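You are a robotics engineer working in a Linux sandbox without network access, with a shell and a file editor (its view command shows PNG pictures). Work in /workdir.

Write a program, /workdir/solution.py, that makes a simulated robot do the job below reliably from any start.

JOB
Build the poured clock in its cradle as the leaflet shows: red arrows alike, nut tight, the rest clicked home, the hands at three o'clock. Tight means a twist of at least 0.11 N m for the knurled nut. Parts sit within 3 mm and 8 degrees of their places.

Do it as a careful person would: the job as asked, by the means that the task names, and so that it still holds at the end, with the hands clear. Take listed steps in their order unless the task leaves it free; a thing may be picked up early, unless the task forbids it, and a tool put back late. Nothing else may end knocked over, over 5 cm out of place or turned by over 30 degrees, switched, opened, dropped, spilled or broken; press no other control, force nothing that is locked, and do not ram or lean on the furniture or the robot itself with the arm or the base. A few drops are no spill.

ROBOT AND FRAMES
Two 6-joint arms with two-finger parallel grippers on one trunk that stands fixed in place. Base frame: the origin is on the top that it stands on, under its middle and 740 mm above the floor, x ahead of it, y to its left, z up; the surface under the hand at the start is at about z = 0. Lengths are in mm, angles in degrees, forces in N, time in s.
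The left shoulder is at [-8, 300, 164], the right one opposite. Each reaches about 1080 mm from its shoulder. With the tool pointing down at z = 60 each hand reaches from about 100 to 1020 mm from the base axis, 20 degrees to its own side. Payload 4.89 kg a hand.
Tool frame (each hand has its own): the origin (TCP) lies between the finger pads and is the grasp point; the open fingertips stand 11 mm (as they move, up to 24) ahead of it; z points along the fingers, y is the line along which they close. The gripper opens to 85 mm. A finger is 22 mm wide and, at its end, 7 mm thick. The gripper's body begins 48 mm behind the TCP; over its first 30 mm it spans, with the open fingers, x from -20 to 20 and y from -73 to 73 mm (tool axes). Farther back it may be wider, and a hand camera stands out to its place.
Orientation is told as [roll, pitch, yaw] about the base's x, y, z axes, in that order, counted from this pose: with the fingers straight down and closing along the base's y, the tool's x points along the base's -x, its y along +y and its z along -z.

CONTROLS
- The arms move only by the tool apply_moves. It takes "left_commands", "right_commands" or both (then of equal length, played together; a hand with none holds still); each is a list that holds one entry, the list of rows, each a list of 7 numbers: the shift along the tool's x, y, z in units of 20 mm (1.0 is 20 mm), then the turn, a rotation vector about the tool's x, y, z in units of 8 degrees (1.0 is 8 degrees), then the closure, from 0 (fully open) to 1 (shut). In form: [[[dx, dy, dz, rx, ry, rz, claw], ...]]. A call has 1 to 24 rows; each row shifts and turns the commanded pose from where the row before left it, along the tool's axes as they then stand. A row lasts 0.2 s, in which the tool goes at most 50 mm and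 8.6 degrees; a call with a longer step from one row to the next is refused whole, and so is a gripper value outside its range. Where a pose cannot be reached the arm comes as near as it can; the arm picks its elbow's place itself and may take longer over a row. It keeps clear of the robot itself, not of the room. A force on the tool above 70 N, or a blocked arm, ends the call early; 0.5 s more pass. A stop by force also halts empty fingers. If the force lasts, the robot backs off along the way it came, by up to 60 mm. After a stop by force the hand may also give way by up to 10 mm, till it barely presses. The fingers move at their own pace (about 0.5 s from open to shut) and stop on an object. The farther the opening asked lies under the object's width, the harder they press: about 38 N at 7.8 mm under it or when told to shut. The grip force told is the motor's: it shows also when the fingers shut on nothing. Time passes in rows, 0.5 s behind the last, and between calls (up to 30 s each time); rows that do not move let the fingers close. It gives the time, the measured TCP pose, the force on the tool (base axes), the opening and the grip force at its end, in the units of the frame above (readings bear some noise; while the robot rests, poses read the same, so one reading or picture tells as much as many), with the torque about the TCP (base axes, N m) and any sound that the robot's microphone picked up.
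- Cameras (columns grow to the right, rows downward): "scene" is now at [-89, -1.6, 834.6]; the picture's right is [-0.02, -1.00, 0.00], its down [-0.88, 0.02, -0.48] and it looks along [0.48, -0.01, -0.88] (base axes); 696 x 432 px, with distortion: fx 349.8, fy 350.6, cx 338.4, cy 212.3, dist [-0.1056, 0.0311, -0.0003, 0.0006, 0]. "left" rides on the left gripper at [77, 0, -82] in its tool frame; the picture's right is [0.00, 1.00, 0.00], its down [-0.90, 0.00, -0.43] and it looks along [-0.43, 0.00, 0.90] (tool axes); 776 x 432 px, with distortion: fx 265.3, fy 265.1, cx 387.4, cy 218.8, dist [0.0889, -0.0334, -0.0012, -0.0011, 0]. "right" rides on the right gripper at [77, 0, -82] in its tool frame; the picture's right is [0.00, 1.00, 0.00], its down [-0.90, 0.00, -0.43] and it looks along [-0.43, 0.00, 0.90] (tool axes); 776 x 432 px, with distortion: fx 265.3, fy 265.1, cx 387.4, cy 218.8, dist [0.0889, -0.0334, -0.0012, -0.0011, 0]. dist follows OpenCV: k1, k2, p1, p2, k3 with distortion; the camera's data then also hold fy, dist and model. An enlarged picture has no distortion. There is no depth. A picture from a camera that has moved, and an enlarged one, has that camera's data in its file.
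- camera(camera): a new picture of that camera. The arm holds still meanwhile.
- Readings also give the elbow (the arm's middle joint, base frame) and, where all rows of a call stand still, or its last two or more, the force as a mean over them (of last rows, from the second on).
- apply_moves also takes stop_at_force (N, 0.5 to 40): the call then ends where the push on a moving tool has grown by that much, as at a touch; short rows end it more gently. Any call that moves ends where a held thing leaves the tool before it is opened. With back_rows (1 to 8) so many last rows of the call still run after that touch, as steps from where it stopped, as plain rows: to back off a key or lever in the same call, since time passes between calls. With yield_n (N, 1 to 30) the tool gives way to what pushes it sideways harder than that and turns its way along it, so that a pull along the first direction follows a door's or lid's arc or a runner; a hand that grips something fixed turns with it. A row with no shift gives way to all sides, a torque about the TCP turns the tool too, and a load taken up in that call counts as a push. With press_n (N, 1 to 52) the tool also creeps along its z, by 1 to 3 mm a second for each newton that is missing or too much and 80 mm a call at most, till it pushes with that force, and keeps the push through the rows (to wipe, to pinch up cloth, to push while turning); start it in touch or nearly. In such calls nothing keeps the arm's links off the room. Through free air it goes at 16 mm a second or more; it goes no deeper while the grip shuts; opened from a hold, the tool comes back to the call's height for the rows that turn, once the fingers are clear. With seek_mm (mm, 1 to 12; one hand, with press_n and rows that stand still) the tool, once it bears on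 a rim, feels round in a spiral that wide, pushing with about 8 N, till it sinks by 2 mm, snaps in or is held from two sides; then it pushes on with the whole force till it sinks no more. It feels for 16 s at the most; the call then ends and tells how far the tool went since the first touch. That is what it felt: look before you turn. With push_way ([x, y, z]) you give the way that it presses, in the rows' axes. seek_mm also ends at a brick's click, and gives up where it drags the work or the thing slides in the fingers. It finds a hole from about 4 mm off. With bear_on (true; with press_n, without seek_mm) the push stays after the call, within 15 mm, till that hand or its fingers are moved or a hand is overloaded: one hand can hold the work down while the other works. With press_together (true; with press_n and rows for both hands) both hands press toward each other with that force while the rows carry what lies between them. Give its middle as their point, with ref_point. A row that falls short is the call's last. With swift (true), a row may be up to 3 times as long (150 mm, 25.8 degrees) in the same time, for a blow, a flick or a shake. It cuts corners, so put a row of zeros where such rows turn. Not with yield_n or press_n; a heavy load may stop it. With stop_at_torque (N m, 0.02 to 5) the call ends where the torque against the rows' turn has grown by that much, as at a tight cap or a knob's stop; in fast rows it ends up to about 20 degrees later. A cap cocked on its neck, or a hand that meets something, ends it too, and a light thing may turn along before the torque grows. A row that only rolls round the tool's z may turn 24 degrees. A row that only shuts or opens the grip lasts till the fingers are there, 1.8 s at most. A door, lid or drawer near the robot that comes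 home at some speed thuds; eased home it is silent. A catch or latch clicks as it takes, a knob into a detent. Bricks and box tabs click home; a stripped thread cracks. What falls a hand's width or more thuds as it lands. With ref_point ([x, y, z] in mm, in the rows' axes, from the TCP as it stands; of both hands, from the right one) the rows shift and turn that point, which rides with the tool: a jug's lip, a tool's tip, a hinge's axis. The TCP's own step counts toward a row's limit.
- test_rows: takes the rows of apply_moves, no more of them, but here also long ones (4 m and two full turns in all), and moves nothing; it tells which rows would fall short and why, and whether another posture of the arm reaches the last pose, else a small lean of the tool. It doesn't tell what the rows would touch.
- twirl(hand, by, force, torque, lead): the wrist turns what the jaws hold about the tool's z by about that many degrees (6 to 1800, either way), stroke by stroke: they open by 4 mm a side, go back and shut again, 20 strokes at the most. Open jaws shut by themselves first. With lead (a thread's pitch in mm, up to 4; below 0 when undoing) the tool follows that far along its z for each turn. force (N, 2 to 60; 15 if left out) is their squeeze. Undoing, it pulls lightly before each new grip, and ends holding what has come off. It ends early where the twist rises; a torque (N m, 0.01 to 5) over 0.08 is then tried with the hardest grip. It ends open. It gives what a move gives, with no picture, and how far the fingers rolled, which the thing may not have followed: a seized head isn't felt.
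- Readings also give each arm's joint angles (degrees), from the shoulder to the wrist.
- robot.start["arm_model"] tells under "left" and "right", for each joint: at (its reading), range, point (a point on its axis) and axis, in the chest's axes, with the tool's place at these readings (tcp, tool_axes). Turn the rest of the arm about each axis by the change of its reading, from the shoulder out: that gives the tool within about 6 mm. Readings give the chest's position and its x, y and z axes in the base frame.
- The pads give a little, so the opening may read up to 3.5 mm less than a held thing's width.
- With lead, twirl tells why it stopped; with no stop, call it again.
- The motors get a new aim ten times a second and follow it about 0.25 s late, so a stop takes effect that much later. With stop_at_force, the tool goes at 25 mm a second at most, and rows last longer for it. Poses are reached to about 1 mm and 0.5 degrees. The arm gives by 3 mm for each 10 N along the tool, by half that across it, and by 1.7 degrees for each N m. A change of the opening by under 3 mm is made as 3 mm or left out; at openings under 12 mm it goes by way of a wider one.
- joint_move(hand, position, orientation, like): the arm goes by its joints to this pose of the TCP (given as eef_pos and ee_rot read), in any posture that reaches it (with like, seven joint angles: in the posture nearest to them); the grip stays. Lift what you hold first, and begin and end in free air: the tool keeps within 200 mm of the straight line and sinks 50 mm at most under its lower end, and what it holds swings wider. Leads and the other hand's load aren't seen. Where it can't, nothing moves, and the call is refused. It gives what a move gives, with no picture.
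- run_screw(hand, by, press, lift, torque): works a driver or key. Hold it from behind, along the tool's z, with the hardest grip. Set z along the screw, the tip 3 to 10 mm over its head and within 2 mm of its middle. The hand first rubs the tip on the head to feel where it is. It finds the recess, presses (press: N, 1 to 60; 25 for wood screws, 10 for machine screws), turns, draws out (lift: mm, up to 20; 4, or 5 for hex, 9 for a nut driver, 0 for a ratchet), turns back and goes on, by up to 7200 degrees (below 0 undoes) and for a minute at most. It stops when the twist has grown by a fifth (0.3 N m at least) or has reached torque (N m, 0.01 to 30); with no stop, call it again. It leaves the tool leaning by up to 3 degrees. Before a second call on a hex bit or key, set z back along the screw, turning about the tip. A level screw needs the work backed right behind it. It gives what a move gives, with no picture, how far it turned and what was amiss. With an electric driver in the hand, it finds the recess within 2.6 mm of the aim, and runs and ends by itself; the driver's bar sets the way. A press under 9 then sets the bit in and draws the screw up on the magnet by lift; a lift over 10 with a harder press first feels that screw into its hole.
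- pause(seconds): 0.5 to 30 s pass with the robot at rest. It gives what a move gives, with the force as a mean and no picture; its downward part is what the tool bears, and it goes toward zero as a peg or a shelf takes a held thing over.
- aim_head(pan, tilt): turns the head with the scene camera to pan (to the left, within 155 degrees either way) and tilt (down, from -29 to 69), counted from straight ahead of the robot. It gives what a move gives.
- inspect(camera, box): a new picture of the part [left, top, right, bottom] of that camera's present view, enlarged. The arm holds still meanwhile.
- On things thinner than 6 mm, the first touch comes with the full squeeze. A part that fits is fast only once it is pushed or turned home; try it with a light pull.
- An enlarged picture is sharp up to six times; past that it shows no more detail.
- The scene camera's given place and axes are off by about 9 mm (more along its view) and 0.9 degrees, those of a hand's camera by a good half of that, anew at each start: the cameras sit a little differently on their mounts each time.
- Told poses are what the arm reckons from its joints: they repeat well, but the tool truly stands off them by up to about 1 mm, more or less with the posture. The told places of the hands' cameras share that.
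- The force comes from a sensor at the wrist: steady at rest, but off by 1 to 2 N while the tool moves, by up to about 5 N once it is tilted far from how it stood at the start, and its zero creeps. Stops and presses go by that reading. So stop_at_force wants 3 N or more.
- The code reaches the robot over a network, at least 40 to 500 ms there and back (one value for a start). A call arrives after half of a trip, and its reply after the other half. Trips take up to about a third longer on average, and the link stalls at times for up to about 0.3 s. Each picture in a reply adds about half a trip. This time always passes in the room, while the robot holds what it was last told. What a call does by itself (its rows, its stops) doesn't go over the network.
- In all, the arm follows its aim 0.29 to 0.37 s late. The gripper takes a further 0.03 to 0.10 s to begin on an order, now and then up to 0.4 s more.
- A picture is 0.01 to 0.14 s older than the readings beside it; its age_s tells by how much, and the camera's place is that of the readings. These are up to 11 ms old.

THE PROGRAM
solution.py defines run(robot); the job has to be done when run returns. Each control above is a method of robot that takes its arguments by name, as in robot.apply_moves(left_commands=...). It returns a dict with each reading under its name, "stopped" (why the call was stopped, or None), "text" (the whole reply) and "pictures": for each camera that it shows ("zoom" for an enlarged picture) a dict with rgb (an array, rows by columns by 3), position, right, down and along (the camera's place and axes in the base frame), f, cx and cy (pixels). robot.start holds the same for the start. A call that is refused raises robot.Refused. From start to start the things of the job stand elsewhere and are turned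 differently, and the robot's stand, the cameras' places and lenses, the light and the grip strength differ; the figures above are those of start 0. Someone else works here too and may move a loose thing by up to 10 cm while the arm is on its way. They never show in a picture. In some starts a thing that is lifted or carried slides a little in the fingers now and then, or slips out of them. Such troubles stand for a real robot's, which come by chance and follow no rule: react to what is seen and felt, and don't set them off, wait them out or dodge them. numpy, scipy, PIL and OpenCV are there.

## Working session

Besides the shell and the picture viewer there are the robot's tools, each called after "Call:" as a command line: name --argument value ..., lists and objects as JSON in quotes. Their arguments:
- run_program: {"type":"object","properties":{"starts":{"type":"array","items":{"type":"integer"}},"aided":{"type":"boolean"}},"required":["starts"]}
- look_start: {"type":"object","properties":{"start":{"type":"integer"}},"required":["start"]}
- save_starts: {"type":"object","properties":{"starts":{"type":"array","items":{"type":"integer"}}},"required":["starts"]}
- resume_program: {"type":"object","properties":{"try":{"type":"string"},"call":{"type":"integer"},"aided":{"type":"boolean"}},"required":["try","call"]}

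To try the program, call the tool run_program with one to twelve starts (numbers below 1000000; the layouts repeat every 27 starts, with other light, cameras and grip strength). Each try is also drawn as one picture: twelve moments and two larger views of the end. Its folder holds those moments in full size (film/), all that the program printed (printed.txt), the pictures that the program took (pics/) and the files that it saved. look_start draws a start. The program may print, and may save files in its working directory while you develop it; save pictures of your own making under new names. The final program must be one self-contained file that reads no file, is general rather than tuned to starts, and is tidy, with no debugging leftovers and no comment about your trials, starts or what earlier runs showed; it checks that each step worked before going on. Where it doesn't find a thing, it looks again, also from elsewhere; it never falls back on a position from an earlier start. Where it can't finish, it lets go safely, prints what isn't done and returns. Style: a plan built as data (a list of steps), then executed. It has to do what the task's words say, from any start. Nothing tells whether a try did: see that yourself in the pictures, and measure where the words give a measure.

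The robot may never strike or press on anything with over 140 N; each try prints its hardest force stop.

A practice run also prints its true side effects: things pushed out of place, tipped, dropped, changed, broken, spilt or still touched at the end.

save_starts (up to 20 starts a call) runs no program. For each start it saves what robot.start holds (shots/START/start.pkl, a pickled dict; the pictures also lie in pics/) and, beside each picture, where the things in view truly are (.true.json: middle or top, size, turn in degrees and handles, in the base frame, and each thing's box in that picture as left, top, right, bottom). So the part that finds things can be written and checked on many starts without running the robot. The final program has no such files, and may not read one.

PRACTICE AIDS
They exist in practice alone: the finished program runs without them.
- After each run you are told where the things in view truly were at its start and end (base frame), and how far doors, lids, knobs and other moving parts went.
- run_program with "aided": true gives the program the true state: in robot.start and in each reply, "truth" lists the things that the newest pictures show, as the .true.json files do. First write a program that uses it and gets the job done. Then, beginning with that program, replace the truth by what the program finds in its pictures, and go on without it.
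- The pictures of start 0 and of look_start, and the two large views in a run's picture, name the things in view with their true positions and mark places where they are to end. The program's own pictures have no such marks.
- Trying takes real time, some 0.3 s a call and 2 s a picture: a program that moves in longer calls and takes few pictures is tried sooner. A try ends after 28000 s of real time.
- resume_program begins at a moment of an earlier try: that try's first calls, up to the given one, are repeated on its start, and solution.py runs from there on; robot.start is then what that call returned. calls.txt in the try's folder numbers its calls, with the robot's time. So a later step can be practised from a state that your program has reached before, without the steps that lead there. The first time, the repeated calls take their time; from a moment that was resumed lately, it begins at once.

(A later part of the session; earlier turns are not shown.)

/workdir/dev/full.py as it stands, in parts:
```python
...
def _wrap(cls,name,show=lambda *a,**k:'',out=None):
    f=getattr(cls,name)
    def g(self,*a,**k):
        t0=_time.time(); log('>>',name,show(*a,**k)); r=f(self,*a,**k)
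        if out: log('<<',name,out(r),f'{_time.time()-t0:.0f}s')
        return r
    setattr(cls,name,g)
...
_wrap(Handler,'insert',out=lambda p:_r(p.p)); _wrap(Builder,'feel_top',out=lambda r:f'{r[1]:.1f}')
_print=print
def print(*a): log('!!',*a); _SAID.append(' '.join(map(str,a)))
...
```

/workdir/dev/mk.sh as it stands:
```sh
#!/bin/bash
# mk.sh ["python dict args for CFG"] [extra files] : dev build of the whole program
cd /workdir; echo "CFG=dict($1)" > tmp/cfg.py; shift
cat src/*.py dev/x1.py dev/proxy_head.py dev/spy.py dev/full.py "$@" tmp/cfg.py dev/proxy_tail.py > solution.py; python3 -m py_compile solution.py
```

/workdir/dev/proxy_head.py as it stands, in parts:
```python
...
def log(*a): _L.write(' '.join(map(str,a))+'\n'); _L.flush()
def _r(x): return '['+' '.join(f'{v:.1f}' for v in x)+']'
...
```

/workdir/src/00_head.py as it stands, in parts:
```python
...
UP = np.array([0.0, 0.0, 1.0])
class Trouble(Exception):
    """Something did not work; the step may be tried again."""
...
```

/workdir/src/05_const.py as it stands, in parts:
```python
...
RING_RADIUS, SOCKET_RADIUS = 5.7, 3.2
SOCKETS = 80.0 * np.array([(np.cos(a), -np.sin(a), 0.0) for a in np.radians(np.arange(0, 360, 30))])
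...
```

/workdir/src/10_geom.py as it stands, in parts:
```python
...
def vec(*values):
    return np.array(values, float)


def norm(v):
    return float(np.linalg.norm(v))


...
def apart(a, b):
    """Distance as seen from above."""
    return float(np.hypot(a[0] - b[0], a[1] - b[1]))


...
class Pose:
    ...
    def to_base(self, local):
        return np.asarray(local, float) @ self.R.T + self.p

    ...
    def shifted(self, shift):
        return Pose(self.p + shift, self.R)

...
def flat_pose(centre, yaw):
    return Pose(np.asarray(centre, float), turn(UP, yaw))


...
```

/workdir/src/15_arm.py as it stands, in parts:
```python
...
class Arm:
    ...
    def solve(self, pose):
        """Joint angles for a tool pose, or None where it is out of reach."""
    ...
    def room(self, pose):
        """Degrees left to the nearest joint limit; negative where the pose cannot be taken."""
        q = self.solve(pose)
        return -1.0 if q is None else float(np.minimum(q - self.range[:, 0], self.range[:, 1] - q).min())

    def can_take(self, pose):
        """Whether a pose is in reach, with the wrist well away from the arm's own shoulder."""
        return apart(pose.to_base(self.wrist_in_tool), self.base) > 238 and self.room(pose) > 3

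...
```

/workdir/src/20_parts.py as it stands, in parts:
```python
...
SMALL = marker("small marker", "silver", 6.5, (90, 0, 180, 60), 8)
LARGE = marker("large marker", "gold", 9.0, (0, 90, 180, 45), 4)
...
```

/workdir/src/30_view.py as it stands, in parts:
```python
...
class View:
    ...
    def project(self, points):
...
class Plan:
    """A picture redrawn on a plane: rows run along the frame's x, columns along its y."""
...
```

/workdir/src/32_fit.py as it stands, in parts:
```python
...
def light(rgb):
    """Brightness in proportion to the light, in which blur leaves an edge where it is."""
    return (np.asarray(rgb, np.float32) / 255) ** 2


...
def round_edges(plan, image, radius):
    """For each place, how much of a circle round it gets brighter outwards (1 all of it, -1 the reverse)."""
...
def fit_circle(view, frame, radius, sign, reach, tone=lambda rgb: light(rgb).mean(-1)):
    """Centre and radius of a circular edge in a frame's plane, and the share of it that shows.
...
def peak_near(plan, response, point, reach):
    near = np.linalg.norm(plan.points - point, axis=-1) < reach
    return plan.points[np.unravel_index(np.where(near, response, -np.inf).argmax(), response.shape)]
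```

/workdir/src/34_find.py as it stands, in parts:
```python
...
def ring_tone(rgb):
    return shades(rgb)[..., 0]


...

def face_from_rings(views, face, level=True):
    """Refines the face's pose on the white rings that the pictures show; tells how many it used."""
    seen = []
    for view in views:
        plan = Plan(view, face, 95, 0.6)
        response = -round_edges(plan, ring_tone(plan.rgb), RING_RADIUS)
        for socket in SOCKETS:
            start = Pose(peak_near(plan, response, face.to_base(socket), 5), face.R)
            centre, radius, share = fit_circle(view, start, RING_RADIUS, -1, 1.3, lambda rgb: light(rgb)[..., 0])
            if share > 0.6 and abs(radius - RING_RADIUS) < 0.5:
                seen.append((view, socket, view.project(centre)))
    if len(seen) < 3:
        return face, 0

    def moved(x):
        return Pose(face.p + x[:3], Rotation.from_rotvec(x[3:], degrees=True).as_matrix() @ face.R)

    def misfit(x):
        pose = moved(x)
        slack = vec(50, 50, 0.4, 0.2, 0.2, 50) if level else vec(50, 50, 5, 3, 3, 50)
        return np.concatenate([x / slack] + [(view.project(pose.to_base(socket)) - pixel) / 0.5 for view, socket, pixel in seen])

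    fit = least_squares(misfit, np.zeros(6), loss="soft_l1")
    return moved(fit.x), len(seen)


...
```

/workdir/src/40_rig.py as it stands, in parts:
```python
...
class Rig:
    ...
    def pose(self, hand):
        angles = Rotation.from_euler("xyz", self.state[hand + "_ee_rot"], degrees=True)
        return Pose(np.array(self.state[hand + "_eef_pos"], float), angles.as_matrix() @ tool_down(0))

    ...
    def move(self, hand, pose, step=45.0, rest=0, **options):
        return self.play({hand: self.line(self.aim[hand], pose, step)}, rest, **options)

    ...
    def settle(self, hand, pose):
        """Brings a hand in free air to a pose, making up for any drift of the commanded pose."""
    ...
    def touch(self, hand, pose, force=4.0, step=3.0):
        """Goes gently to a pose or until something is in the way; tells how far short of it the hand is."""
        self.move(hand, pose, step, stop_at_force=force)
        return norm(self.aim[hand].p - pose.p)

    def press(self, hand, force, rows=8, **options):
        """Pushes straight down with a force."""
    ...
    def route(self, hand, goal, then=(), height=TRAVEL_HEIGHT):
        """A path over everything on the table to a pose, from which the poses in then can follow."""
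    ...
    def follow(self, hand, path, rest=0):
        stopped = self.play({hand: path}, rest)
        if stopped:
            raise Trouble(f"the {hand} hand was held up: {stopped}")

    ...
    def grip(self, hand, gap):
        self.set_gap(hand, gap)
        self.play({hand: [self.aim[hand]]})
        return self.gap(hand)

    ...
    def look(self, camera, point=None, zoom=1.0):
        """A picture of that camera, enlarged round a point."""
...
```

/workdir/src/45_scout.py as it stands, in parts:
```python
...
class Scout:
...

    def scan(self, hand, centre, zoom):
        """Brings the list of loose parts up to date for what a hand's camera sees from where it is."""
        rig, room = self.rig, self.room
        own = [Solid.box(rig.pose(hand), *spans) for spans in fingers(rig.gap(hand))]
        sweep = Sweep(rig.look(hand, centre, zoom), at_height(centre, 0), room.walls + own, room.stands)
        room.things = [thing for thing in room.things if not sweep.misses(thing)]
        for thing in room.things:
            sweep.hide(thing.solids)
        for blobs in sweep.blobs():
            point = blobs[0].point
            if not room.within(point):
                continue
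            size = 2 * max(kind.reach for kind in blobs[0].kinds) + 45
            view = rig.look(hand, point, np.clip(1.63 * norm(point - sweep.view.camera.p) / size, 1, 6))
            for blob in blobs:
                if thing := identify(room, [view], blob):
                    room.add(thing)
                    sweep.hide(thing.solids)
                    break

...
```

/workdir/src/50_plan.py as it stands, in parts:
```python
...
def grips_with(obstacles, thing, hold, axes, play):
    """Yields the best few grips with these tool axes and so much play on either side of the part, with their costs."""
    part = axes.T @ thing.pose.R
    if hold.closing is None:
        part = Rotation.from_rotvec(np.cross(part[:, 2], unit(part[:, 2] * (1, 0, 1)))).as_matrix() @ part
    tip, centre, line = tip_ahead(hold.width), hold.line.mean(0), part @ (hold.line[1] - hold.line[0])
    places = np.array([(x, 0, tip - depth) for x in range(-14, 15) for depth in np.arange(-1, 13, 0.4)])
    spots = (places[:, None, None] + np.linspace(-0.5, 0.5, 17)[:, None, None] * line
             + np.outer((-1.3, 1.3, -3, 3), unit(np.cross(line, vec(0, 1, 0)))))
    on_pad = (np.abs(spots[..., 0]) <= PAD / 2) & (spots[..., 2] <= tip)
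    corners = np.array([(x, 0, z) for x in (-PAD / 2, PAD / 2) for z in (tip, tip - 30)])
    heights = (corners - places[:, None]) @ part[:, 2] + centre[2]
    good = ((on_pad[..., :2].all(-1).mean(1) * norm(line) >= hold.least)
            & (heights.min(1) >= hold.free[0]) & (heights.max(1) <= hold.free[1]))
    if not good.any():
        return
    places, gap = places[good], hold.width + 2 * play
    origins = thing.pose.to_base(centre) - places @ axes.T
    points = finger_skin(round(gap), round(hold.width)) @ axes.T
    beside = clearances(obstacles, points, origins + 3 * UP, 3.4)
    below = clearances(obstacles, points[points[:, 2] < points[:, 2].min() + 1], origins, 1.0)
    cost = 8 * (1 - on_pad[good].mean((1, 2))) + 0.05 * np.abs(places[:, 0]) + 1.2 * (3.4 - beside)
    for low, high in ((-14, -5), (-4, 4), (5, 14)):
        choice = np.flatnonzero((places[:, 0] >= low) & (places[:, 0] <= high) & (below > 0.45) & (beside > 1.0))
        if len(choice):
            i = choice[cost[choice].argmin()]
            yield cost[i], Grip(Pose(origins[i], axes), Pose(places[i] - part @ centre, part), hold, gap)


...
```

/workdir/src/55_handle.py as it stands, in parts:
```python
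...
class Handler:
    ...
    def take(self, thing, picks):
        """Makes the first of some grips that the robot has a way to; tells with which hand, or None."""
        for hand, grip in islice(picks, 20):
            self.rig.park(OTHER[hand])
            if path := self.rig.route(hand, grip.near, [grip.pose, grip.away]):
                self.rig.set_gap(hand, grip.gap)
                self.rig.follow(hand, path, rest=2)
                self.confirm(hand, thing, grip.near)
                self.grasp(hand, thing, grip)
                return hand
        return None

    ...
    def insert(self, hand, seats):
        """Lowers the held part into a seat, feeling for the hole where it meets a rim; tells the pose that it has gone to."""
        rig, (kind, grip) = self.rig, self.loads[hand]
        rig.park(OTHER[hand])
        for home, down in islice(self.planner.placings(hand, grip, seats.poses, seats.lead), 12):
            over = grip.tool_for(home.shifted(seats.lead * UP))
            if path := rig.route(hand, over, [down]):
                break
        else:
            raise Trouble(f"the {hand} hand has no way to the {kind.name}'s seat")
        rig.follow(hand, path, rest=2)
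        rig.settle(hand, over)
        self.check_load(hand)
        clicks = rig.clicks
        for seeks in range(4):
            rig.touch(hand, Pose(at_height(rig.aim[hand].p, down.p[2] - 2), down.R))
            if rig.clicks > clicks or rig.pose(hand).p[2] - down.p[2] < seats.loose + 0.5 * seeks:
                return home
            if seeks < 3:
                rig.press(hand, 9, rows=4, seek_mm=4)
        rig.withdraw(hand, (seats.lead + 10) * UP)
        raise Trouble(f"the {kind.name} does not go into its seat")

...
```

View /workdir/tmp/a.png

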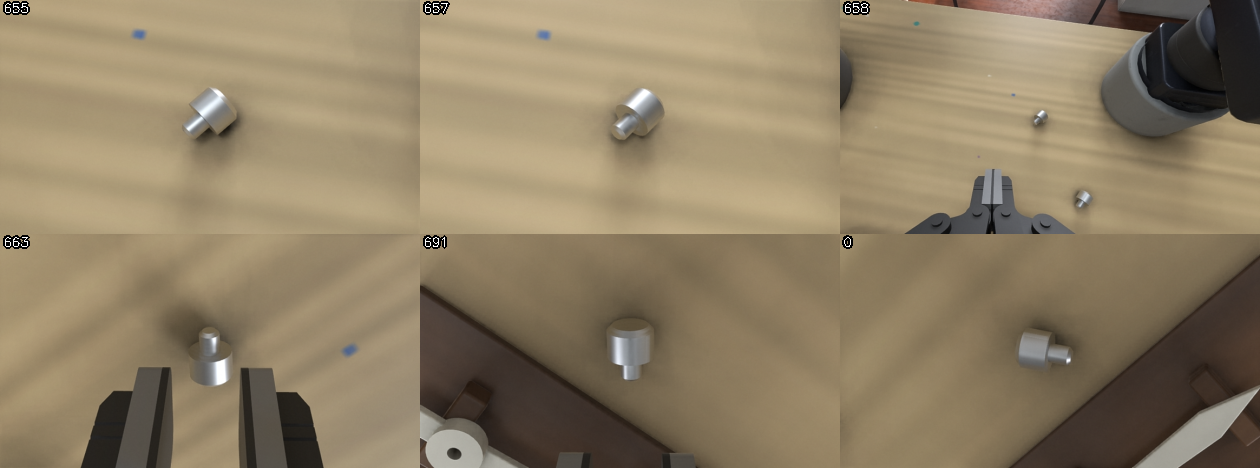

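```bash
cd /workdir
cat > dev/ed.py <<'E'
def sub(path,old,new,count=1):
    p='/workdir/src/'+path; s=open(p).read()
    assert s.count(old)>=1, (path,old[:60])
    assert count!=1 or s.count(old)==1, ('many',path,old[:60])
    open(p,'w').write(s.replace(old,new))
E
python3 - <<'E'
import sys; sys.path.insert(0,'dev')
from ed import sub
sub('15_arm.py','''        """Whether a pose is in reach, with the wrist well away from the arm's own shoulder."""
        return apart(pose.to_base(self.wrist_in_tool), self.base) > 238 and self.room(pose) > 3''',
'''        """Whether a pose is in reach, with the arm not folded so far that it meets its own shoulder."""
        return apart(pose.to_base(self.wrist_in_tool), self.base) > 238 and self.room(pose) > 3 and abs(self.solve(pose)[2]) < 157''')
sub('50_plan.py','np.outer((-1.3, 1.3, -3, 3), unit','np.outer((-2.6, 2.6, -3.8, 3.8, -5, 5), unit')
sub('50_plan.py','cost = 8 * (1 - on_pad','cost = 10 * (1 - on_pad')
sub('40_rig.py','''        self.move(hand, pose, step, stop_at_force=force)
        return norm(self.aim[hand].p - pose.p)''','''        self.move(hand, pose, step, stop_at_force=force)
        if norm(self.pose(hand).p - self.aim[hand].p) > 2:
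            self.aim[hand] = self.pose(hand)
        return norm(self.aim[hand].p - pose.p)''')
sub('55_handle.py','[grip.pose, grip.away])','[grip.pose.shifted(-5 * UP), grip.away])')
sub('55_handle.py','''            if path := rig.route(hand, over, [down]):
                break
        else:
            raise Trouble(f"the {hand} hand has no way to the {kind.name}'s seat")
        rig.follow(hand, path, rest=2)
        rig.settle(hand, over)
''','''            if path := rig.route(hand, over.shifted(25 * UP), [down]):
                break
        else:
            raise Trouble(f"the {hand} hand has no way to the {kind.name}'s seat")
        rig.follow(hand, path, rest=2)
        if kind in (SMALL, LARGE):
            shift = self.scout.find_socket(hand, home.p) - home.p
            home, over, down = (pose.shifted(shift) for pose in (home, over, down))
        rig.move(hand, over, step=10, rest=2)
        rig.settle(hand, over)
''')
sub('45_scout.py','''    def scan(self, hand, centre, zoom):''','''    def find_socket(self, hand, point):
        """Where a socket is now, as the face can turn a little with the movement in its nest."""
        view = self.rig.look(hand, point, 4.0)
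        ring = ring_near(view, Plan(view, flat_pose(point, 0), 20, 0.4), point, 6)
        return point if ring is None else ring

    def scan(self, hand, centre, zoom):''')
sub('34_find.py','''def face_from_rings(views, face, level=True):
    """Refines the face's pose on the white rings that the pictures show; tells how many it used."""
    seen = []
    for view in views:
        plan = Plan(view, face, 95, 0.6)
        response = -round_edges(plan, ring_tone(plan.rgb), RING_RADIUS)
        for socket in SOCKETS:
            start = Pose(peak_near(plan, response, face.to_base(socket), 5), face.R)
            centre, radius, share = fit_circle(view, start, RING_RADIUS, -1, 1.3, lambda rgb: light(rgb)[..., 0])
            if share > 0.6 and abs(radius - RING_RADIUS) < 0.5:
                seen.append((view, socket, view.project(centre)))
    if len(seen) < 3:
        return face, 0
''','''def ring_near(view, around):
    """The centre of the white ring round a socket that lies within a few mm of a frame's origin, or None."""
    plan = Plan(view, around, 14, 0.5)
    start = peak_near(plan, -round_edges(plan, ring_tone(plan.rgb), RING_RADIUS), around.p, 6)
    centre, radius, share = fit_circle(view, Pose(start, around.R), RING_RADIUS, -1, 1.3, lambda rgb: light(rgb)[..., 0])
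    return centre if share > 0.6 and abs(radius - RING_RADIUS) < 0.5 else None


def face_from_rings(views, face):
    """Refines the face's pose on the white rings that the pictures show; tells how many it used."""
    rings = [(view, socket, ring_near(view, Pose(face.to_base(socket), face.R))) for view, socket in product(views, SOCKETS)]
    seen = [(view, socket, view.project(centre)) for view, socket, centre in rings if centre is not None]
    if len(seen) < 3:
        return face, 0
''')
sub('34_find.py','''        slack = vec(50, 50, 0.4, 0.2, 0.2, 50) if level else vec(50, 50, 5, 3, 3, 50)
''','''        slack = vec(50, 50, 0.4, 0.2, 0.2, 50)
''')
sub('45_scout.py','''        view = self.rig.look(hand, point, 4.0)
        ring = ring_near(view, Plan(view, flat_pose(point, 0), 20, 0.4), point, 6)
''','''        ring = ring_near(self.rig.look(hand, point, 3.0), flat_pose(point, 0))
''')
s=open('dev/full.py').read()
s=s.replace("_print=print","_wrap(Scout,'find_socket',lambda h,p:_r(p),_r)\n_print=print")
open('dev/full.py','w').write(s)
E
dev/mk.sh "" && echo ok
```

```text
ok
```

Call:
run_program --starts '[28,30,31,34,40,45,48,52]'

```text
start 28: the program ran to its end; ended at 692 s after 387 calls; force stops 0; side effects: none; picture: runs/027_start28/film.png
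truly, at the start (base frame, mm): clock movement middle [214.0, 264.0, 28.0], turned 114.0 degrees; poured clock face middle [425.0, 372.0, 65.0], turned -40.0 degrees; dial washer middle [410.0, -165.0, 14.0], turned -90.0 degrees; knurled nut middle [188.0, -199.0, 4.0], turned 172.0 degrees; large hour marker middle [168.0, 73.0, 8.0], turned 171.0 degrees; large hour marker middle [513.0, -130.0, 8.0], turned 60.0 degrees; large hour marker middle [429.0, -342.0, 8.0], turned 143.0 degrees; large hour marker middle [241.0, -161.0, 9.0], turned -90.0 degrees; small hour marker middle [218.0, 137.0, 7.0], turned 2.0 degrees; small hour marker middle [501.0, 22.0, 7.0], turned -179.0 degrees; small hour marker middle [139.0, -191.0, 7.0], turned -60.0 degrees; small hour marker middle [330.0, 4.0, 7.0], turned 150.0 degrees; small hour marker middle [438.0, -230.0, 7.0], turned 38.0 degrees; small hour marker middle [327.0, -199.0, 6.0], turned 47.0 degrees; small hour marker middle [409.0, 127.0, 16.0], turned 93.0 degrees; small hour marker middle [362.0, 168.0, 16.0], turned -138.0 degrees
truly, at the end (base frame, mm): clock movement middle [214.0, 264.0, 28.0], turned 114.0 degrees; poured clock face middle [425.0, 372.0, 65.0], turned -40.0 degrees; dial washer middle [410.0, -165.0, 14.0], turned -90.0 degrees; knurled nut middle [188.0, -199.0, 4.0], turned 172.0 degrees; large hour marker middle [168.0, 73.0, 8.0], turned 171.0 degrees; large hour marker middle [513.0, -130.0, 8.0], turned 60.0 degrees; large hour marker middle [429.0, -342.0, 8.0], turned 143.0 degrees; large hour marker middle [241.0, -161.0, 9.0], turned -90.0 degrees; small hour marker middle [218.0, 137.0, 7.0], turned 2.0 degrees; small hour marker middle [501.0, 22.0, 7.0], turned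 -179.0 degrees; small hour marker middle [139.0, -191.0, 7.0], turned -60.0 degrees; small hour marker middle [203.0, -9.0, 7.0], turned 0.0 degrees; small hour marker middle [438.0, -230.0, 7.0], turned 38.0 degrees; small hour marker middle [327.0, -199.0, 6.0], turned 47.0 degrees; small hour marker middle [409.0, 127.0, 16.0], turned 93.0 degrees; small hour marker middle [158.0, 170.0, 7.0], turned -150.0 degrees
a part cannot be got out of the cradle | a part cannot be got out of the cradle | a part cannot be got out of the cradle | a part cannot be got out of the cradle | a part cannot be got out of the cradle | a part cannot be got out of the cradle | GAVE UP at 1
real 1018 s

start 30: the program ran to its end; ended at 4231 s after 5579 calls; force stops 0; side effects: none; picture: runs/027_start30/film.png
truly, at the start (base frame, mm): clock movement middle [129.0, -44.0, 28.0], turned 164.0 degrees; poured clock face middle [384.0, 320.0, 65.0], turned -68.0 degrees; dial washer middle [360.0, -212.0, 14.0], turned -86.0 degrees; knurled nut middle [316.0, -298.0, 4.0], turned 13.0 degrees; large hour marker middle [391.0, 174.0, 8.0], turned -101.0 degrees; large hour marker middle [447.0, 9.0, 8.0], turned 122.0 degrees; large hour marker middle [248.0, 226.0, 8.0], turned 138.0 degrees; large hour marker middle [173.0, 159.0, 8.0], turned 120.0 degrees; small hour marker middle [10.0, -208.0, 7.0], turned -20.0 degrees; small hour marker middle [12.0, -84.0, 7.0], turned 148.0 degrees; small hour marker middle [214.0, -52.0, 7.0], turned 155.0 degrees; small hour marker middle [418.0, -340.0, 7.0], turned 82.0 degrees; small hour marker middle [525.0, -203.0, 7.0], turned -87.0 degrees; small hour marker middle [390.0, 211.0, 7.0], turned 40.0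 degrees; short hour hand middle [365.0, -134.0, 15.0], turned -86.0 degrees; long minute hand middle [402.0, -163.0, 15.0], turned 178.0 degrees
truly, at the end (base frame, mm): clock movement middle [310.0, 60.0, 72.0], turned -179.0 degrees; poured clock face middle [310.0, 60.0, 64.0], turned -90.0 degrees; dial washer middle [310.0, 60.0, 70.0], turned -86.0 degrees; knurled nut middle [310.0, 60.0, 76.0], turned 13.0 degrees; large hour marker middle [310.0, 140.0, 70.0], turned -108.0 degrees; large hour marker middle [390.0, 61.0, 70.0], turned 123.0 degrees; large hour marker middle [230.0, 60.0, 70.0], turned 143.0 degrees; large hour marker middle [311.0, -20.0, 70.0], turned 126.0 degrees; small hour marker middle [93.0, -270.0, 7.0], turned -96.0 degrees; small hour marker middle [271.0, -9.0, 70.0], turned -103.0 degrees; small hour marker middle [379.0, 101.0, 70.0], turned -101.0 degrees; small hour marker middle [380.0, 21.0, 70.0], turned -101.0 degrees; small hour marker middle [270.0, 129.0, 70.0], turned 71.0 degrees; small hour marker middle [351.0, -9.0, 70.0], turned -101.0 degrees; small hour marker middle [525.0, -203.0, 7.0], turned -87.0 degrees; small hour marker middle [350.0, 130.0, 70.0], turned 87.0 degrees
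 no small marker that can be picked up | found no small marker that can be picked up | found no small marker that can be picked up | found no small marker that can be picked up | found no small marker that can be picked up | found no small marker that can be picked up | found no small marker that can be picked up | GAVE UP at 17
real 5392 s

start 31: the program ran to its end; ended at 4462 s after 2925 calls; force stops 1, the hardest at 70 N; side effects: none; picture: runs/027_start31/film.png
truly, at the start (base frame, mm): clock movement middle [82.0, 80.0, 28.0], turned 33.0 degrees; poured clock face middle [345.0, 291.0, 65.0], turned -64.0 degrees; dial washer middle [408.0, -221.0, 12.0], turned -93.0 degrees; knurled nut middle [461.0, -285.0, 4.0], turned 50.0 degrees; large hour marker middle [344.0, 124.0, 17.0], turned -63.0 degrees; large hour marker middle [216.0, -267.0, 8.0], turned -130.0 degrees; large hour marker middle [291.0, -279.0, 12.0], turned 176.0 degrees; large hour marker middle [565.0, -225.0, 8.0], turned 6.0 degrees; small hour marker middle [510.0, -5.0, 7.0], turned 102.0 degrees; small hour marker middle [294.0, 192.0, 7.0], turned -38.0 degrees; small hour marker middle [252.0, -34.0, 7.0], turned -24.0 degrees; small hour marker middle [243.0, 166.0, 7.0], turned 119.0 degrees; small hour marker middle [338.0, 197.0, 7.0], turned -132.0 degrees; small hour marker middle [386.0, -56.0, 7.0], turned 93.0 degrees; small hour marker middle [475.0, -23.0, 7.0], turned 129.0 degrees; small hour marker middle [476.0, -44.0, 7.0], turned 109.0 degrees
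truly, at the end (base frame, mm): clock movement middle [361.0, 59.0, 72.0], turned 90.0 degrees; poured clock face middle [361.0, 59.0, 64.0], turned -95.0 degrees; dial washer middle [361.0, 59.0, 70.0], turned -28.0 degrees; knurled nut middle [361.0, 59.0, 76.0], turned 57.0 degrees; large hour marker middle [354.0, -21.0, 70.0], turned -7.0 degrees; large hour marker middle [440.0, 52.0, 70.0], turned -137.0 degrees; large hour marker middle [367.0, 139.0, 70.0], turned -178.0 degrees; large hour marker middle [565.0, -225.0, 8.0], turned 6.0 degrees; small hour marker middle [510.0, -5.0, 7.0], turned 102.0 degrees; small hour marker middle [294.0, 192.0, 7.0], turned -38.0 degrees; small hour marker middle [252.0, -34.0, 7.0], turned -24.0 degrees; small hour marker middle [243.0, 166.0, 7.0], turned 119.0 degrees; small hour marker middle [338.0, 197.0, 7.0], turned -132.0 degrees; small hour marker middle [475.0, -23.0, 7.0], turned 129.0 degrees; small hour marker middle [476.0, -44.0, 7.0], turned 109.0 degrees; short hour hand middle [410.0, -130.0, 15.0], turned -90.0 degrees
fingers did not get hold of the washer | found no large marker that can be picked up | found no large marker that can be picked up | found no large marker that can be picked up | found no large marker that can be picked up | found no large marker that can be picked up | found no large marker that can be picked up | GAVE UP at 10
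real 5629 s

start 34: the program ran to its end; ended at 4439 s after 6436 calls; force stops 0; side effects: none; picture: runs/027_start34/film.png
truly, at the start (base frame, mm): clock movement middle [127.0, 189.0, 28.0], turned -58.0 degrees; poured clock face middle [408.0, 224.0, 65.0], turned -63.0 degrees; dial washer middle [426.0, -266.0, 12.0], turned -98.0 degrees; knurled nut middle [85.0, -190.0, 4.0], turned 141.0 degrees; large hour marker middle [425.0, -21.0, 17.0], turned 158.0 degrees; large hour marker middle [366.0, -325.0, 8.0], turned 119.0 degrees; large hour marker middle [123.0, -68.0, 8.0], turned -138.0 degrees; small hour marker middle [409.0, 126.0, 7.0], turned 125.0 degrees; small hour marker middle [179.0, -261.0, 7.0], turned -34.0 degrees; small hour marker middle [515.0, -225.0, 7.0], turned -79.0 degrees; small hour marker middle [503.0, 13.0, 7.0], turned 28.0 degrees; small hour marker middle [189.0, 31.0, 7.0], turned 27.0 degrees; small hour marker middle [132.0, -6.0, 7.0], turned -127.0 degrees; small hour marker middle [322.0, -351.0, 7.0], turned 72.0 degrees; small hour marker middle [176.0, -225.0, 7.0], turned -45.0 degrees; short hour hand middle [410.0, -180.0, 15.0], turned -90.0 degrees
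truly, at the end (base frame, mm): clock movement middle [359.0, 10.0, 72.0], turned 90.0 degrees; poured clock face middle [359.0, 11.0, 65.0], turned -90.0 degrees; dial washer middle [360.0, 11.0, 71.0], turned -60.0 degrees; knurled nut middle [85.0, -190.0, 4.0], turned 141.0 degrees; large hour marker middle [125.0, -296.0, 8.0], turned -171.0 degrees; large hour marker middle [199.0, -50.0, 8.0], turned 143.0 degrees; large hour marker middle [366.0, -325.0, 8.0], turned 119.0 degrees; large hour marker middle [123.0, -68.0, 8.0], turned -138.0 degrees; small hour marker middle [409.0, 126.0, 7.0], turned 125.0 degrees; small hour marker middle [179.0, -261.0, 7.0], turned -34.0 degrees; small hour marker middle [515.0, -225.0, 7.0], turned -79.0 degrees; small hour marker middle [503.0, 13.0, 7.0], turned 28.0 degrees; small hour marker middle [189.0, 31.0, 7.0], turned 27.0 degrees; small hour marker middle [132.0, -6.0, 7.0], turned -127.0 degrees; small hour marker middle [322.0, -351.0, 7.0], turned 72.0 degrees; small hour marker middle [176.0, -225.0, 7.0], turned -45.0 degrees
found no nut that can be picked up | found no nut that can be picked up | found no nut that can be picked up | found no nut that can be picked up | found no nut that can be picked up | found no nut that can be picked up | GAVE UP at 5
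real 5152 s

start 40: the program ran to its end; ended at 612 s after 374 calls; force stops 0; side effects: none; picture: runs/027_start40/film.png
truly, at the start (base frame, mm): clock movement middle [86.0, 214.0, 28.0], turned 143.0 degrees; poured clock face middle [379.0, 421.0, 65.0], turned -60.0 degrees; dial washer middle [382.0, -163.0, 10.0], turned -88.0 degrees; knurled nut middle [78.0, -33.0, 4.0], turned 102.0 degrees; large hour marker middle [201.0, -377.0, 8.0], turned 88.0 degrees; large hour marker middle [248.0, 111.0, 17.0], turned -70.0 degrees; large hour marker middle [118.0, 60.0, 8.0], turned -106.0 degrees; large hour marker middle [216.0, 14.0, 8.0], turned 142.0 degrees; small hour marker middle [229.0, 234.0, 7.0], turned 36.0 degrees; small hour marker middle [332.0, -237.0, 7.0], turned 2.0 degrees; small hour marker middle [464.0, -22.0, 7.0], turned -129.0 degrees; small hour marker middle [333.0, 160.0, 16.0], turned -134.0 degrees; small hour marker middle [162.0, -76.0, 7.0], turned -146.0 degrees; small hour marker middle [451.0, -157.0, 7.0], turned 168.0 degrees; small hour marker middle [469.0, -287.0, 7.0], turned -111.0 degrees; small hour marker middle [314.0, -272.0, 7.0], turned -105.0 degrees
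truly, at the end (base frame, mm): clock movement middle [86.0, 214.0, 28.0], turned 143.0 degrees; poured clock face middle [379.0, 421.0, 65.0], turned -60.0 degrees; dial washer middle [382.0, -163.0, 10.0], turned -88.0 degrees; knurled nut middle [78.0, -33.0, 4.0], turned 102.0 degrees; large hour marker middle [201.0, -377.0, 8.0], turned 88.0 degrees; large hour marker middle [131.0, 130.0, 8.0], turned -63.0 degrees; large hour marker middle [118.0, 60.0, 8.0], turned -106.0 degrees; large hour marker middle [216.0, 14.0, 8.0], turned 142.0 degrees; small hour marker middle [229.0, 234.0, 7.0], turned 36.0 degrees; small hour marker middle [332.0, -237.0, 7.0], turned 2.0 degrees; small hour marker middle [464.0, -22.0, 7.0], turned -129.0 degrees; small hour marker middle [333.0, 160.0, 16.0], turned -134.0 degrees; small hour marker middle [162.0, -76.0, 7.0], turned -146.0 degrees; small hour marker middle [451.0, -157.0, 7.0], turned 168.0 degrees; small hour marker middle [469.0, -287.0, 7.0], turned -111.0 degrees; small hour marker middle [314.0, -272.0, 7.0], turned -105.0 degrees
a part cannot be got out of the cradle | a part cannot be got out of the cradle | a part cannot be got out of the cradle | a part cannot be got out of the cradle | a part cannot be got out of the cradle | a part cannot be got out of the cradle | GAVE UP at 1
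real 925 s

start 45: the program ran to its end; ended at 3056 s after 6331 calls; force stops 0; side effects: none; picture: runs/027_start45/film.png
truly, at the start (base frame, mm): poured clock face middle [441.0, 388.0, 65.0], turned -13.0 degrees; dial washer middle [424.0, -163.0, 12.0], turned -84.0 degrees; knurled nut middle [200.0, -197.0, 4.0], turned 88.0 degrees; large hour marker middle [220.0, -394.0, 8.0], turned -24.0 degrees; large hour marker middle [496.0, -168.0, 8.0], turned -105.0 degrees; large hour marker middle [441.0, -299.0, 8.0], turned 128.0 degrees; large hour marker middle [247.0, 6.0, 8.0], turned 53.0 degrees; small hour marker middle [492.0, 156.0, 7.0], turned -145.0 degrees; small hour marker middle [206.0, -101.0, 7.0], turned 12.0 degrees; small hour marker middle [357.0, 34.0, 16.0], turned 60.0 degrees; small hour marker middle [461.0, -231.0, 7.0], turned -57.0 degrees; small hour marker middle [468.0, 79.0, 6.0], turned -24.0 degrees; small hour marker middle [401.0, 139.0, 16.0], turned -113.0 degrees; short hour hand middle [410.0, -80.0, 15.0], turned -90.0 degrees; long minute hand middle [463.0, -97.0, 15.0], turned -178.0 degrees; centre cap middle [511.0, -296.0, 5.0], turned 120.0 degrees
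truly, at the end (base frame, mm): poured clock face middle [441.0, 388.0, 65.0], turned -13.0 degrees; dial washer middle [424.0, -163.0, 12.0], turned -84.0 degrees; knurled nut middle [200.0, -197.0, 4.0], turned 88.0 degrees; large hour marker middle [220.0, -394.0, 8.0], turned -24.0 degrees; large hour marker middle [496.0, -168.0, 8.0], turned -105.0 degrees; large hour marker middle [441.0, -299.0, 8.0], turned 128.0 degrees; large hour marker middle [247.0, 6.0, 8.0], turned 53.0 degrees; small hour marker middle [492.0, 156.0, 7.0], turned -145.0 degrees; small hour marker middle [200.0, 168.0, 6.0], turned -89.0 degrees; small hour marker middle [158.0, 108.0, 7.0], turned -169.0 degrees; small hour marker middle [180.0, -10.0, 6.0], turned -179.0 degrees; small hour marker middle [461.0, -231.0, 7.0], turned -57.0 degrees; small hour marker middle [201.0, 50.0, 7.0], turned 13.0 degrees; small hour marker middle [401.0, 139.0, 16.0], turned -113.0 degrees; short hour hand middle [410.0, -80.0, 15.0], turned -90.0 degrees; long minute hand middle [463.0, -97.0, 15.0], turned -178.0 degrees
onger where it was | the small marker is no longer where it was | found no movement that can be picked up | found no movement that can be picked up | found no movement that can be picked up | found no movement that can be picked up | found no movement that can be picked up | found no movement that can be picked up | GAVE UP at 2
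real 4867 s

start 48: the program ran to its end; ended at 2449 s after 6561 calls; force stops 0; side effects: none; picture: runs/027_start48/film.png
truly, at the start (base frame, mm): clock movement middle [51.0, 136.0, 28.0], turned 85.0 degrees; poured clock face middle [327.0, 351.0, 65.0], turned -14.0 degrees; dial washer middle [370.0, -215.0, 14.0], turned -94.0 degrees; knurled nut middle [82.0, -183.0, 4.0], turned -155.0 degrees; large hour marker middle [357.0, 5.0, 17.0], turned 176.0 degrees; large hour marker middle [424.0, 2.0, 8.0], turned 16.0 degrees; large hour marker middle [197.0, 225.0, 8.0], turned -167.0 degrees; large hour marker middle [252.0, 83.0, 17.0], turned -126.0 degrees; small hour marker middle [355.0, 178.0, 7.0], turned 166.0 degrees; small hour marker middle [488.0, -193.0, 7.0], turned 129.0 degrees; small hour marker middle [490.0, -257.0, 7.0], turned -118.0 degrees; small hour marker middle [184.0, 11.0, 7.0], turned -82.0 degrees; small hour marker middle [325.0, 115.0, 16.0], turned 59.0 degrees; small hour marker middle [260.0, -329.0, 11.0], turned -21.0 degrees; small hour marker middle [173.0, -330.0, 7.0], turned -31.0 degrees; short hour hand middle [358.0, -135.0, 15.0], turned -83.0 degrees
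truly, at the end (base frame, mm): clock movement middle [311.0, 60.0, 72.0], turned 0.0 degrees; poured clock face middle [311.0, 60.0, 65.0], turned -92.0 degrees; dial washer middle [311.0, 60.0, 71.0], turned -95.0 degrees; knurled nut middle [82.0, -183.0, 4.0], turned -155.0 degrees; large hour marker middle [149.0, -60.0, 8.0], turned 176.0 degrees; large hour marker middle [424.0, 2.0, 8.0], turned 16.0 degrees; large hour marker middle [197.0, 225.0, 8.0], turned -167.0 degrees; large hour marker middle [150.0, 119.0, 8.0], turned -126.0 degrees; small hour marker middle [355.0, 178.0, 7.0], turned 166.0 degrees; small hour marker middle [488.0, -193.0, 7.0], turned 129.0 degrees; small hour marker middle [490.0, -257.0, 7.0], turned -118.0 degrees; small hour marker middle [184.0, 11.0, 7.0], turned -82.0 degrees; small hour marker middle [429.0, 178.0, 6.0], turned -118.0 degrees; small hour marker middle [260.0, -329.0, 11.0], turned -21.0 degrees; small hour marker middle [173.0, -330.0, 7.0], turned -31.0 degrees; short hour hand middle [358.0, -135.0, 15.0], turned -83.0 degrees
found no nut that can be picked up | found no nut that can be picked up | found no nut that can be picked up | found no nut that can be picked up | found no nut that can be picked up | found no nut that can be picked up | GAVE UP at 5
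real 4187 s

start 52: the program ran to its end; ended at 2098 s after 1657 calls; force stops 0; side effects: none; picture: runs/027_start52/film.png
truly, at the start (base frame, mm): clock movement middle [320.0, 224.0, 28.0], turned 89.0 degrees; poured clock face middle [316.0, 336.0, 65.0], turned -24.0 degrees; dial washer middle [370.0, -212.0, 14.0], turned -81.0 degrees; knurled nut middle [362.0, -350.0, 4.0], turned 69.0 degrees; large hour marker middle [113.0, -87.0, 8.0], turned -73.0 degrees; large hour marker middle [236.0, -393.0, 8.0], turned 154.0 degrees; large hour marker middle [108.0, -17.0, 8.0], turned 42.0 degrees; large hour marker middle [411.0, -40.0, 8.0], turned 155.0 degrees; small hour marker middle [480.0, 39.0, 7.0], turned 159.0 degrees; small hour marker middle [127.0, -181.0, 7.0], turned 119.0 degrees; small hour marker middle [431.0, -214.0, 11.0], turned -144.0 degrees; small hour marker middle [207.0, 180.0, 7.0], turned 87.0 degrees; small hour marker middle [424.0, -287.0, 7.0], turned -88.0 degrees; small hour marker middle [256.0, 26.0, 16.0], turned 154.0 degrees; small hour marker middle [251.0, -267.0, 11.0], turned -58.0 degrees; small hour marker middle [109.0, 64.0, 7.0], turned 92.0 degrees
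truly, at the end (base frame, mm): clock movement middle [311.0, 61.0, 72.0], turned 90.0 degrees; poured clock face middle [310.0, 61.0, 64.0], turned -94.0 degrees; dial washer middle [310.0, 61.0, 70.0], turned -83.0 degrees; knurled nut middle [311.0, 61.0, 76.0], turned 79.0 degrees; large hour marker middle [390.0, 56.0, 70.0], turned -80.0 degrees; large hour marker middle [305.0, -19.0, 70.0], turned 160.0 degrees; large hour marker middle [316.0, 141.0, 70.0], turned -137.0 degrees; large hour marker middle [231.0, 67.0, 70.0], turned 149.0 degrees; small hour marker middle [275.0, 133.0, 70.0], turned -169.0 degrees; small hour marker middle [239.0, 26.0, 70.0], turned -110.0 degrees; small hour marker middle [346.0, -11.0, 70.0], turned -79.0 degrees; small hour marker middle [355.0, 128.0, 70.0], turned 100.0 degrees; small hour marker middle [266.0, -5.0, 70.0], turned -27.0 degrees; small hour marker middle [244.0, 106.0, 70.0], turned 81.0 degrees; small hour marker middle [377.0, 16.0, 70.0], turned -99.0 degrees; small hour marker middle [382.0, 96.0, 70.0], turned 82.0 degrees
the fingers did not get hold of the nut | a part slipped out of the fingers | a part slipped out of the fingers | DONE
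real 3120 s
```

```bash
cd /workdir
cat > dev/st.sh <<'E'
#!/bin/bash
# st.sh DIR [from-step] [to-step] : the main events
awk -v a=${2:-0} -v b=${3:-99} '/^STEP/{on=($2>=a&&$2<=b)} on' $1/log.txt | grep -E '^(STEP|>> (grasp|hand|search|put)|<< (feel|ins|set_a|work|exam|find_f|still_there F)|!!|Traceback)' | sed -e 's/small marker/sm/g; s/large marker/lg/g; s/<< examine/ex/; s/^!! [^:]*:/!!/' | awk '{k=$0; gsub(/[0-9.]+s$/,"",k); if(k!=p) print; p=k}' | cut -c1-${W:-120}
E
chmod +x dev/st.sh; dev/st.sh runs/027_start52 | grep -v '^ex' | head -120
```

```text
STEP 0 0 find the cradle, the rack, the face and the loose parts real0
<< find_face [315.6 336.1 69.2] 65.7 6s
STEP 1 137 move aside what the face would cover real264
<< still_there False 1s
>> grasp left sm [256.7 26.1 15.6] t90 b-27 fit0.51 w16.5 gap26 skew1.0 lean12 held[-4.0 1.2 21.4] at[252.9 18.7 35.7]
>> put_down left
<< set_aside True 80s
STEP 2 211 lay the movement in the nest real447
>> grasp left movement [319.5 224.4 27.8] t0 b89 fit0.61 w56.0 gap65 skew0.0 lean12 held[2.6 0.0 24.4] at[319.5 222.0 24
<< insert [310.1 60.2 44.0] 11s
STEP 3 234 lay the face on it, red arrows alike real490
<< find_face [315.5 336.5 69.1] 65.7 5s
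<< find_face [310.3 59.1 69.1] 0.1 9s
STEP 4 263 put the washer on the shaft real554
>> grasp right washer [370.4 -212.6 13.8] t1 b-1 fit0.87 w24.0 gap33 skew0.0 lean0 held[0.0 0.0 20.8] at[370.4 -212.6 33
<< insert [310.3 59.1 69.0] 35s
STEP 5 297 screw the nut tight real641
>> grasp right nut [362.0 -349.9 4.3] t0 b-12 fit0.86 w19.6 gap29 skew0.0 lean0 held[-0.0 0.0 25.4] at[362.0 -349.9 25.7
!! the fingers did not get hold of the nut
>> grasp right nut [429.6 -392.0 4.3] t0 b-12 fit0.86 w19.6 gap29 skew0.0 lean0 held[0.0 0.0 25.4] at[429.6 -392.0 25.7]
<< insert [310.3 59.1 78.0] 16s
<< feel_top 5.5 5s
<< feel_top 2.8 7s
<< feel_top 0.2 9s
STEP 6 377 check that the face has kept its place real981
<< find_face [309.8 60.4 69.0] -2.5 7s
STEP 7 382 click lg 1 of 4 home real988
>> grasp right lg [108.2 -16.9 8.2] t0 b-1 fit0.88 w18.0 gap27 skew0.0 lean0 held[-5.0 -0.0 26.6] at[113.0 -18.2 33.5]
<< insert [313.6 139.8 69.0] 16s
<< feel_top 0.5 5s
STEP 8 415 click lg 2 of 4 home real1073
>> grasp right lg [113.0 -87.0 8.2] t0 b6 fit0.87 w18.0 gap27 skew0.0 lean0 held[0.0 -0.0 26.6] at[113.0 -87.0 33.6]
<< insert [389.9 56.4 69.0] 10s
<< feel_top 0.8 5s
STEP 9 532 click lg 3 of 4 home real1194
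>> grasp right lg [410.6 -40.0 8.5] t1 b6 fit0.84 w18.0 gap27 skew0.0 lean0 held[1.0 -0.0 26.6] at[411.6 -39.9 33.8]
<< insert [230.7 64.5 69.0] 30s
STEP 10 564 click lg 4 of 4 home real1284
>> grasp right lg [236.4 -393.4 8.1] t0 b6 fit0.85 w18.0 gap27 skew0.0 lean24 held[-1.6 0.0 22.3] at[244.0 -393.4 27.8]
>> put_down right
<< set_aside True 38s
>> grasp right lg [149.7 -118.9 8.5] t1 b-7 fit0.85 w18.0 gap27 skew0.0 lean0 held[0.0 -0.0 26.6] at[149.7 -118.9 33.8]
<< insert [304.1 -20.3 69.0] 9s
<< feel_top 0.9 5s
STEP 11 727 click sm 1 of 8 home real1436
>> grasp left sm [207.0 180.5 6.6] t90 b-93 fit0.64 w6.0 gap15 skew0.0 lean0 held[13.0 0.0 19.0] at[207.9 194.8 25.6]
>> hand_over left
<< insert [354.0 126.3 69.0] 25s
<< feel_top 0.8 5s
STEP 12 775 click sm 2 of 8 home real1538
>> grasp right sm [431.0 -214.5 10.4] t90 b35 fit0.62 w6.0 gap15 skew0.0 lean0 held[13.0 0.0 19.0] at[419.4 -222.8 29.5]
>> hand_over right
<< insert [345.0 -11.6 69.0] 24s
<< feel_top 0.8 5s
STEP 13 855 click sm 3 of 8 home real1686
>> grasp left sm [109.4 65.0 6.2] t90 b-88 fit0.56 w6.0 gap15 skew0.0 lean0 held[13.0 -0.0 19.0] at[108.8 79.2 25.3]
>> hand_over left
<< insert [382.4 95.4 69.0] 58s
STEP 14 892 click sm 4 of 8 home real1794
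>> grasp left sm [149.5 120.7 6.6] t90 b-89 fit0.59 w6.0 gap15 skew0.0 lean0 held[13.0 0.0 19.0] at[149.3 135.0 25.6]
>> hand_over left
!! a part slipped out of the fingers
>> grasp right sm [423.2 -287.8 6.3] t90 b92 fit0.55 w6.0 gap15 skew0.0 lean0 held[13.0 -0.0 19.0] at[423.7 -302.1 25.3]
!! a part slipped out of the fingers
>> grasp right sm [251.5 -267.2 10.4] t90 b122 fit0.67 w16.5 gap26 skew1.0 lean12 held[-8.0 -1.2 19.0] at[248.2 -269.3 3
>> put_down right
<< set_aside True 27s
>> grasp right sm [148.9 -120.0 6.2] t90 b89 fit0.57 w6.0 gap15 skew0.0 lean0 held[13.0 0.0 19.0] at[148.6 -134.3 25.2]
>> hand_over right
<< insert [375.2 14.2 69.0] 27s
STEP 15 1138 click sm 5 of 8 home real2126
>> grasp right sm [425.1 -284.3 8.9] t180 b166 fit0.69 w13.0 gap22 skew0.0 lean0 held[-0.0 -0.0 16.3] at[425.1 -284.2 26
>> put_down right
<< set_aside True 34s
>> grasp right sm [145.5 -118.1 6.3] t91 b-0 fit0.54 w6.0 gap15 skew0.0 lean0 held[-13.0 -0.0 19.1] at[131.2 -118.0 25.4
>> hand_over right
<< insert [264.0 -4.9 69.0] 14s
<< feel_top 0.9 5s
STEP 16 1240 click sm 6 of 8 home real2298
>> grasp right sm [126.4 -180.9 6.5] t91 b-61 fit0.64 w13.0 gap22 skew0.0 lean12 held[9.9 0.0 18.6] at[128.6 -184.9 26.8
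>> put_down right
<< set_aside True 38s
>> grasp right sm [150.8 -178.6 6.5] t90 b-60 fit0.57 w6.0 gap15 skew0.0 lean0 held[13.0 0.0 19.0] at[143.7 -166.3 25.5]
>> hand_over right
<< insert [237.6 25.9 69.0] 16s
<< feel_top 0.5 6s
STEP 17 1377 click sm 7 of 8 home real2499
>> grasp left sm [480.1 39.0 6.3] t90 b-112 fit0.51 w17.8 gap27 skew2.2 lean0 held[-3.8 1.6 19.0] at[476.6 39.0 25.3]
>> put_down left
<< set_aside True 38s
>> grasp left sm [430.2 179.0 6.3] t77 b-101 fit0.60 w13.0 gap22 skew0.0 lean0 held[-3.9 0.0 19.6] at[429.6 176.4 25.6]
>> put_down left
<< set_aside True 28s
>> grasp left sm [431.1 180.3 6.3] t90 b177 fit0.51 w6.0 gap15 skew0.0 lean0 held[13.0 0.0 19.0] at[445.4 179.6 25.3]
>> hand_over left
<< insert [276.3 131.9 69.0] 18s
<< feel_top 0.8 6s
STEP 18 1492 click sm 8 of 8 home real2750
>> search sm
>> grasp left sm [141.0 146.7 6.4] t90 b-70 fit0.54 w6.0 gap15 skew0.0 lean0 held[13.0 -0.0 19.0] at[136.1 160.1 25.4]
>> hand_over left
<< insert [244.5 105.8 69.0] 23s
STEP 19 1564 click the hour hand on, pointing at three real2899
>> grasp right hour hand [359.5 -131.9 16.2] t0 b-94 fit0.53 w16.0 gap25 skew0.0 lean0 held[-0.0 -0.0 25.5] at[360.7 -11
<< insert [309.8 60.4 82.0] 22s
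STEP 20 1591 click the minute hand on, pointing at twelve real2955
>> grasp right minute hand [409.9 -140.6 15.5] t2 b-91 fit0.83 w16.0 gap25 skew0.0 lean0 held[-2.1 0.0 25.5] at[410.2 -1
<< insert [309.8 60.4 89.0] 22s
STEP 21 1620 click the cap on real3020
>> grasp right cap [223.8 -41.4 5.5] t0 b2 fit0.87 w12.0 gap21 skew0.0 lean0 held[-0.0 0.0 25.7] at[223.8 -41.4 26.2]
<< insert [309.8 60.4 95.5] 40s
<< feel_top 0.7 5s
STEP 22 1650 take the hands clear real3107
```

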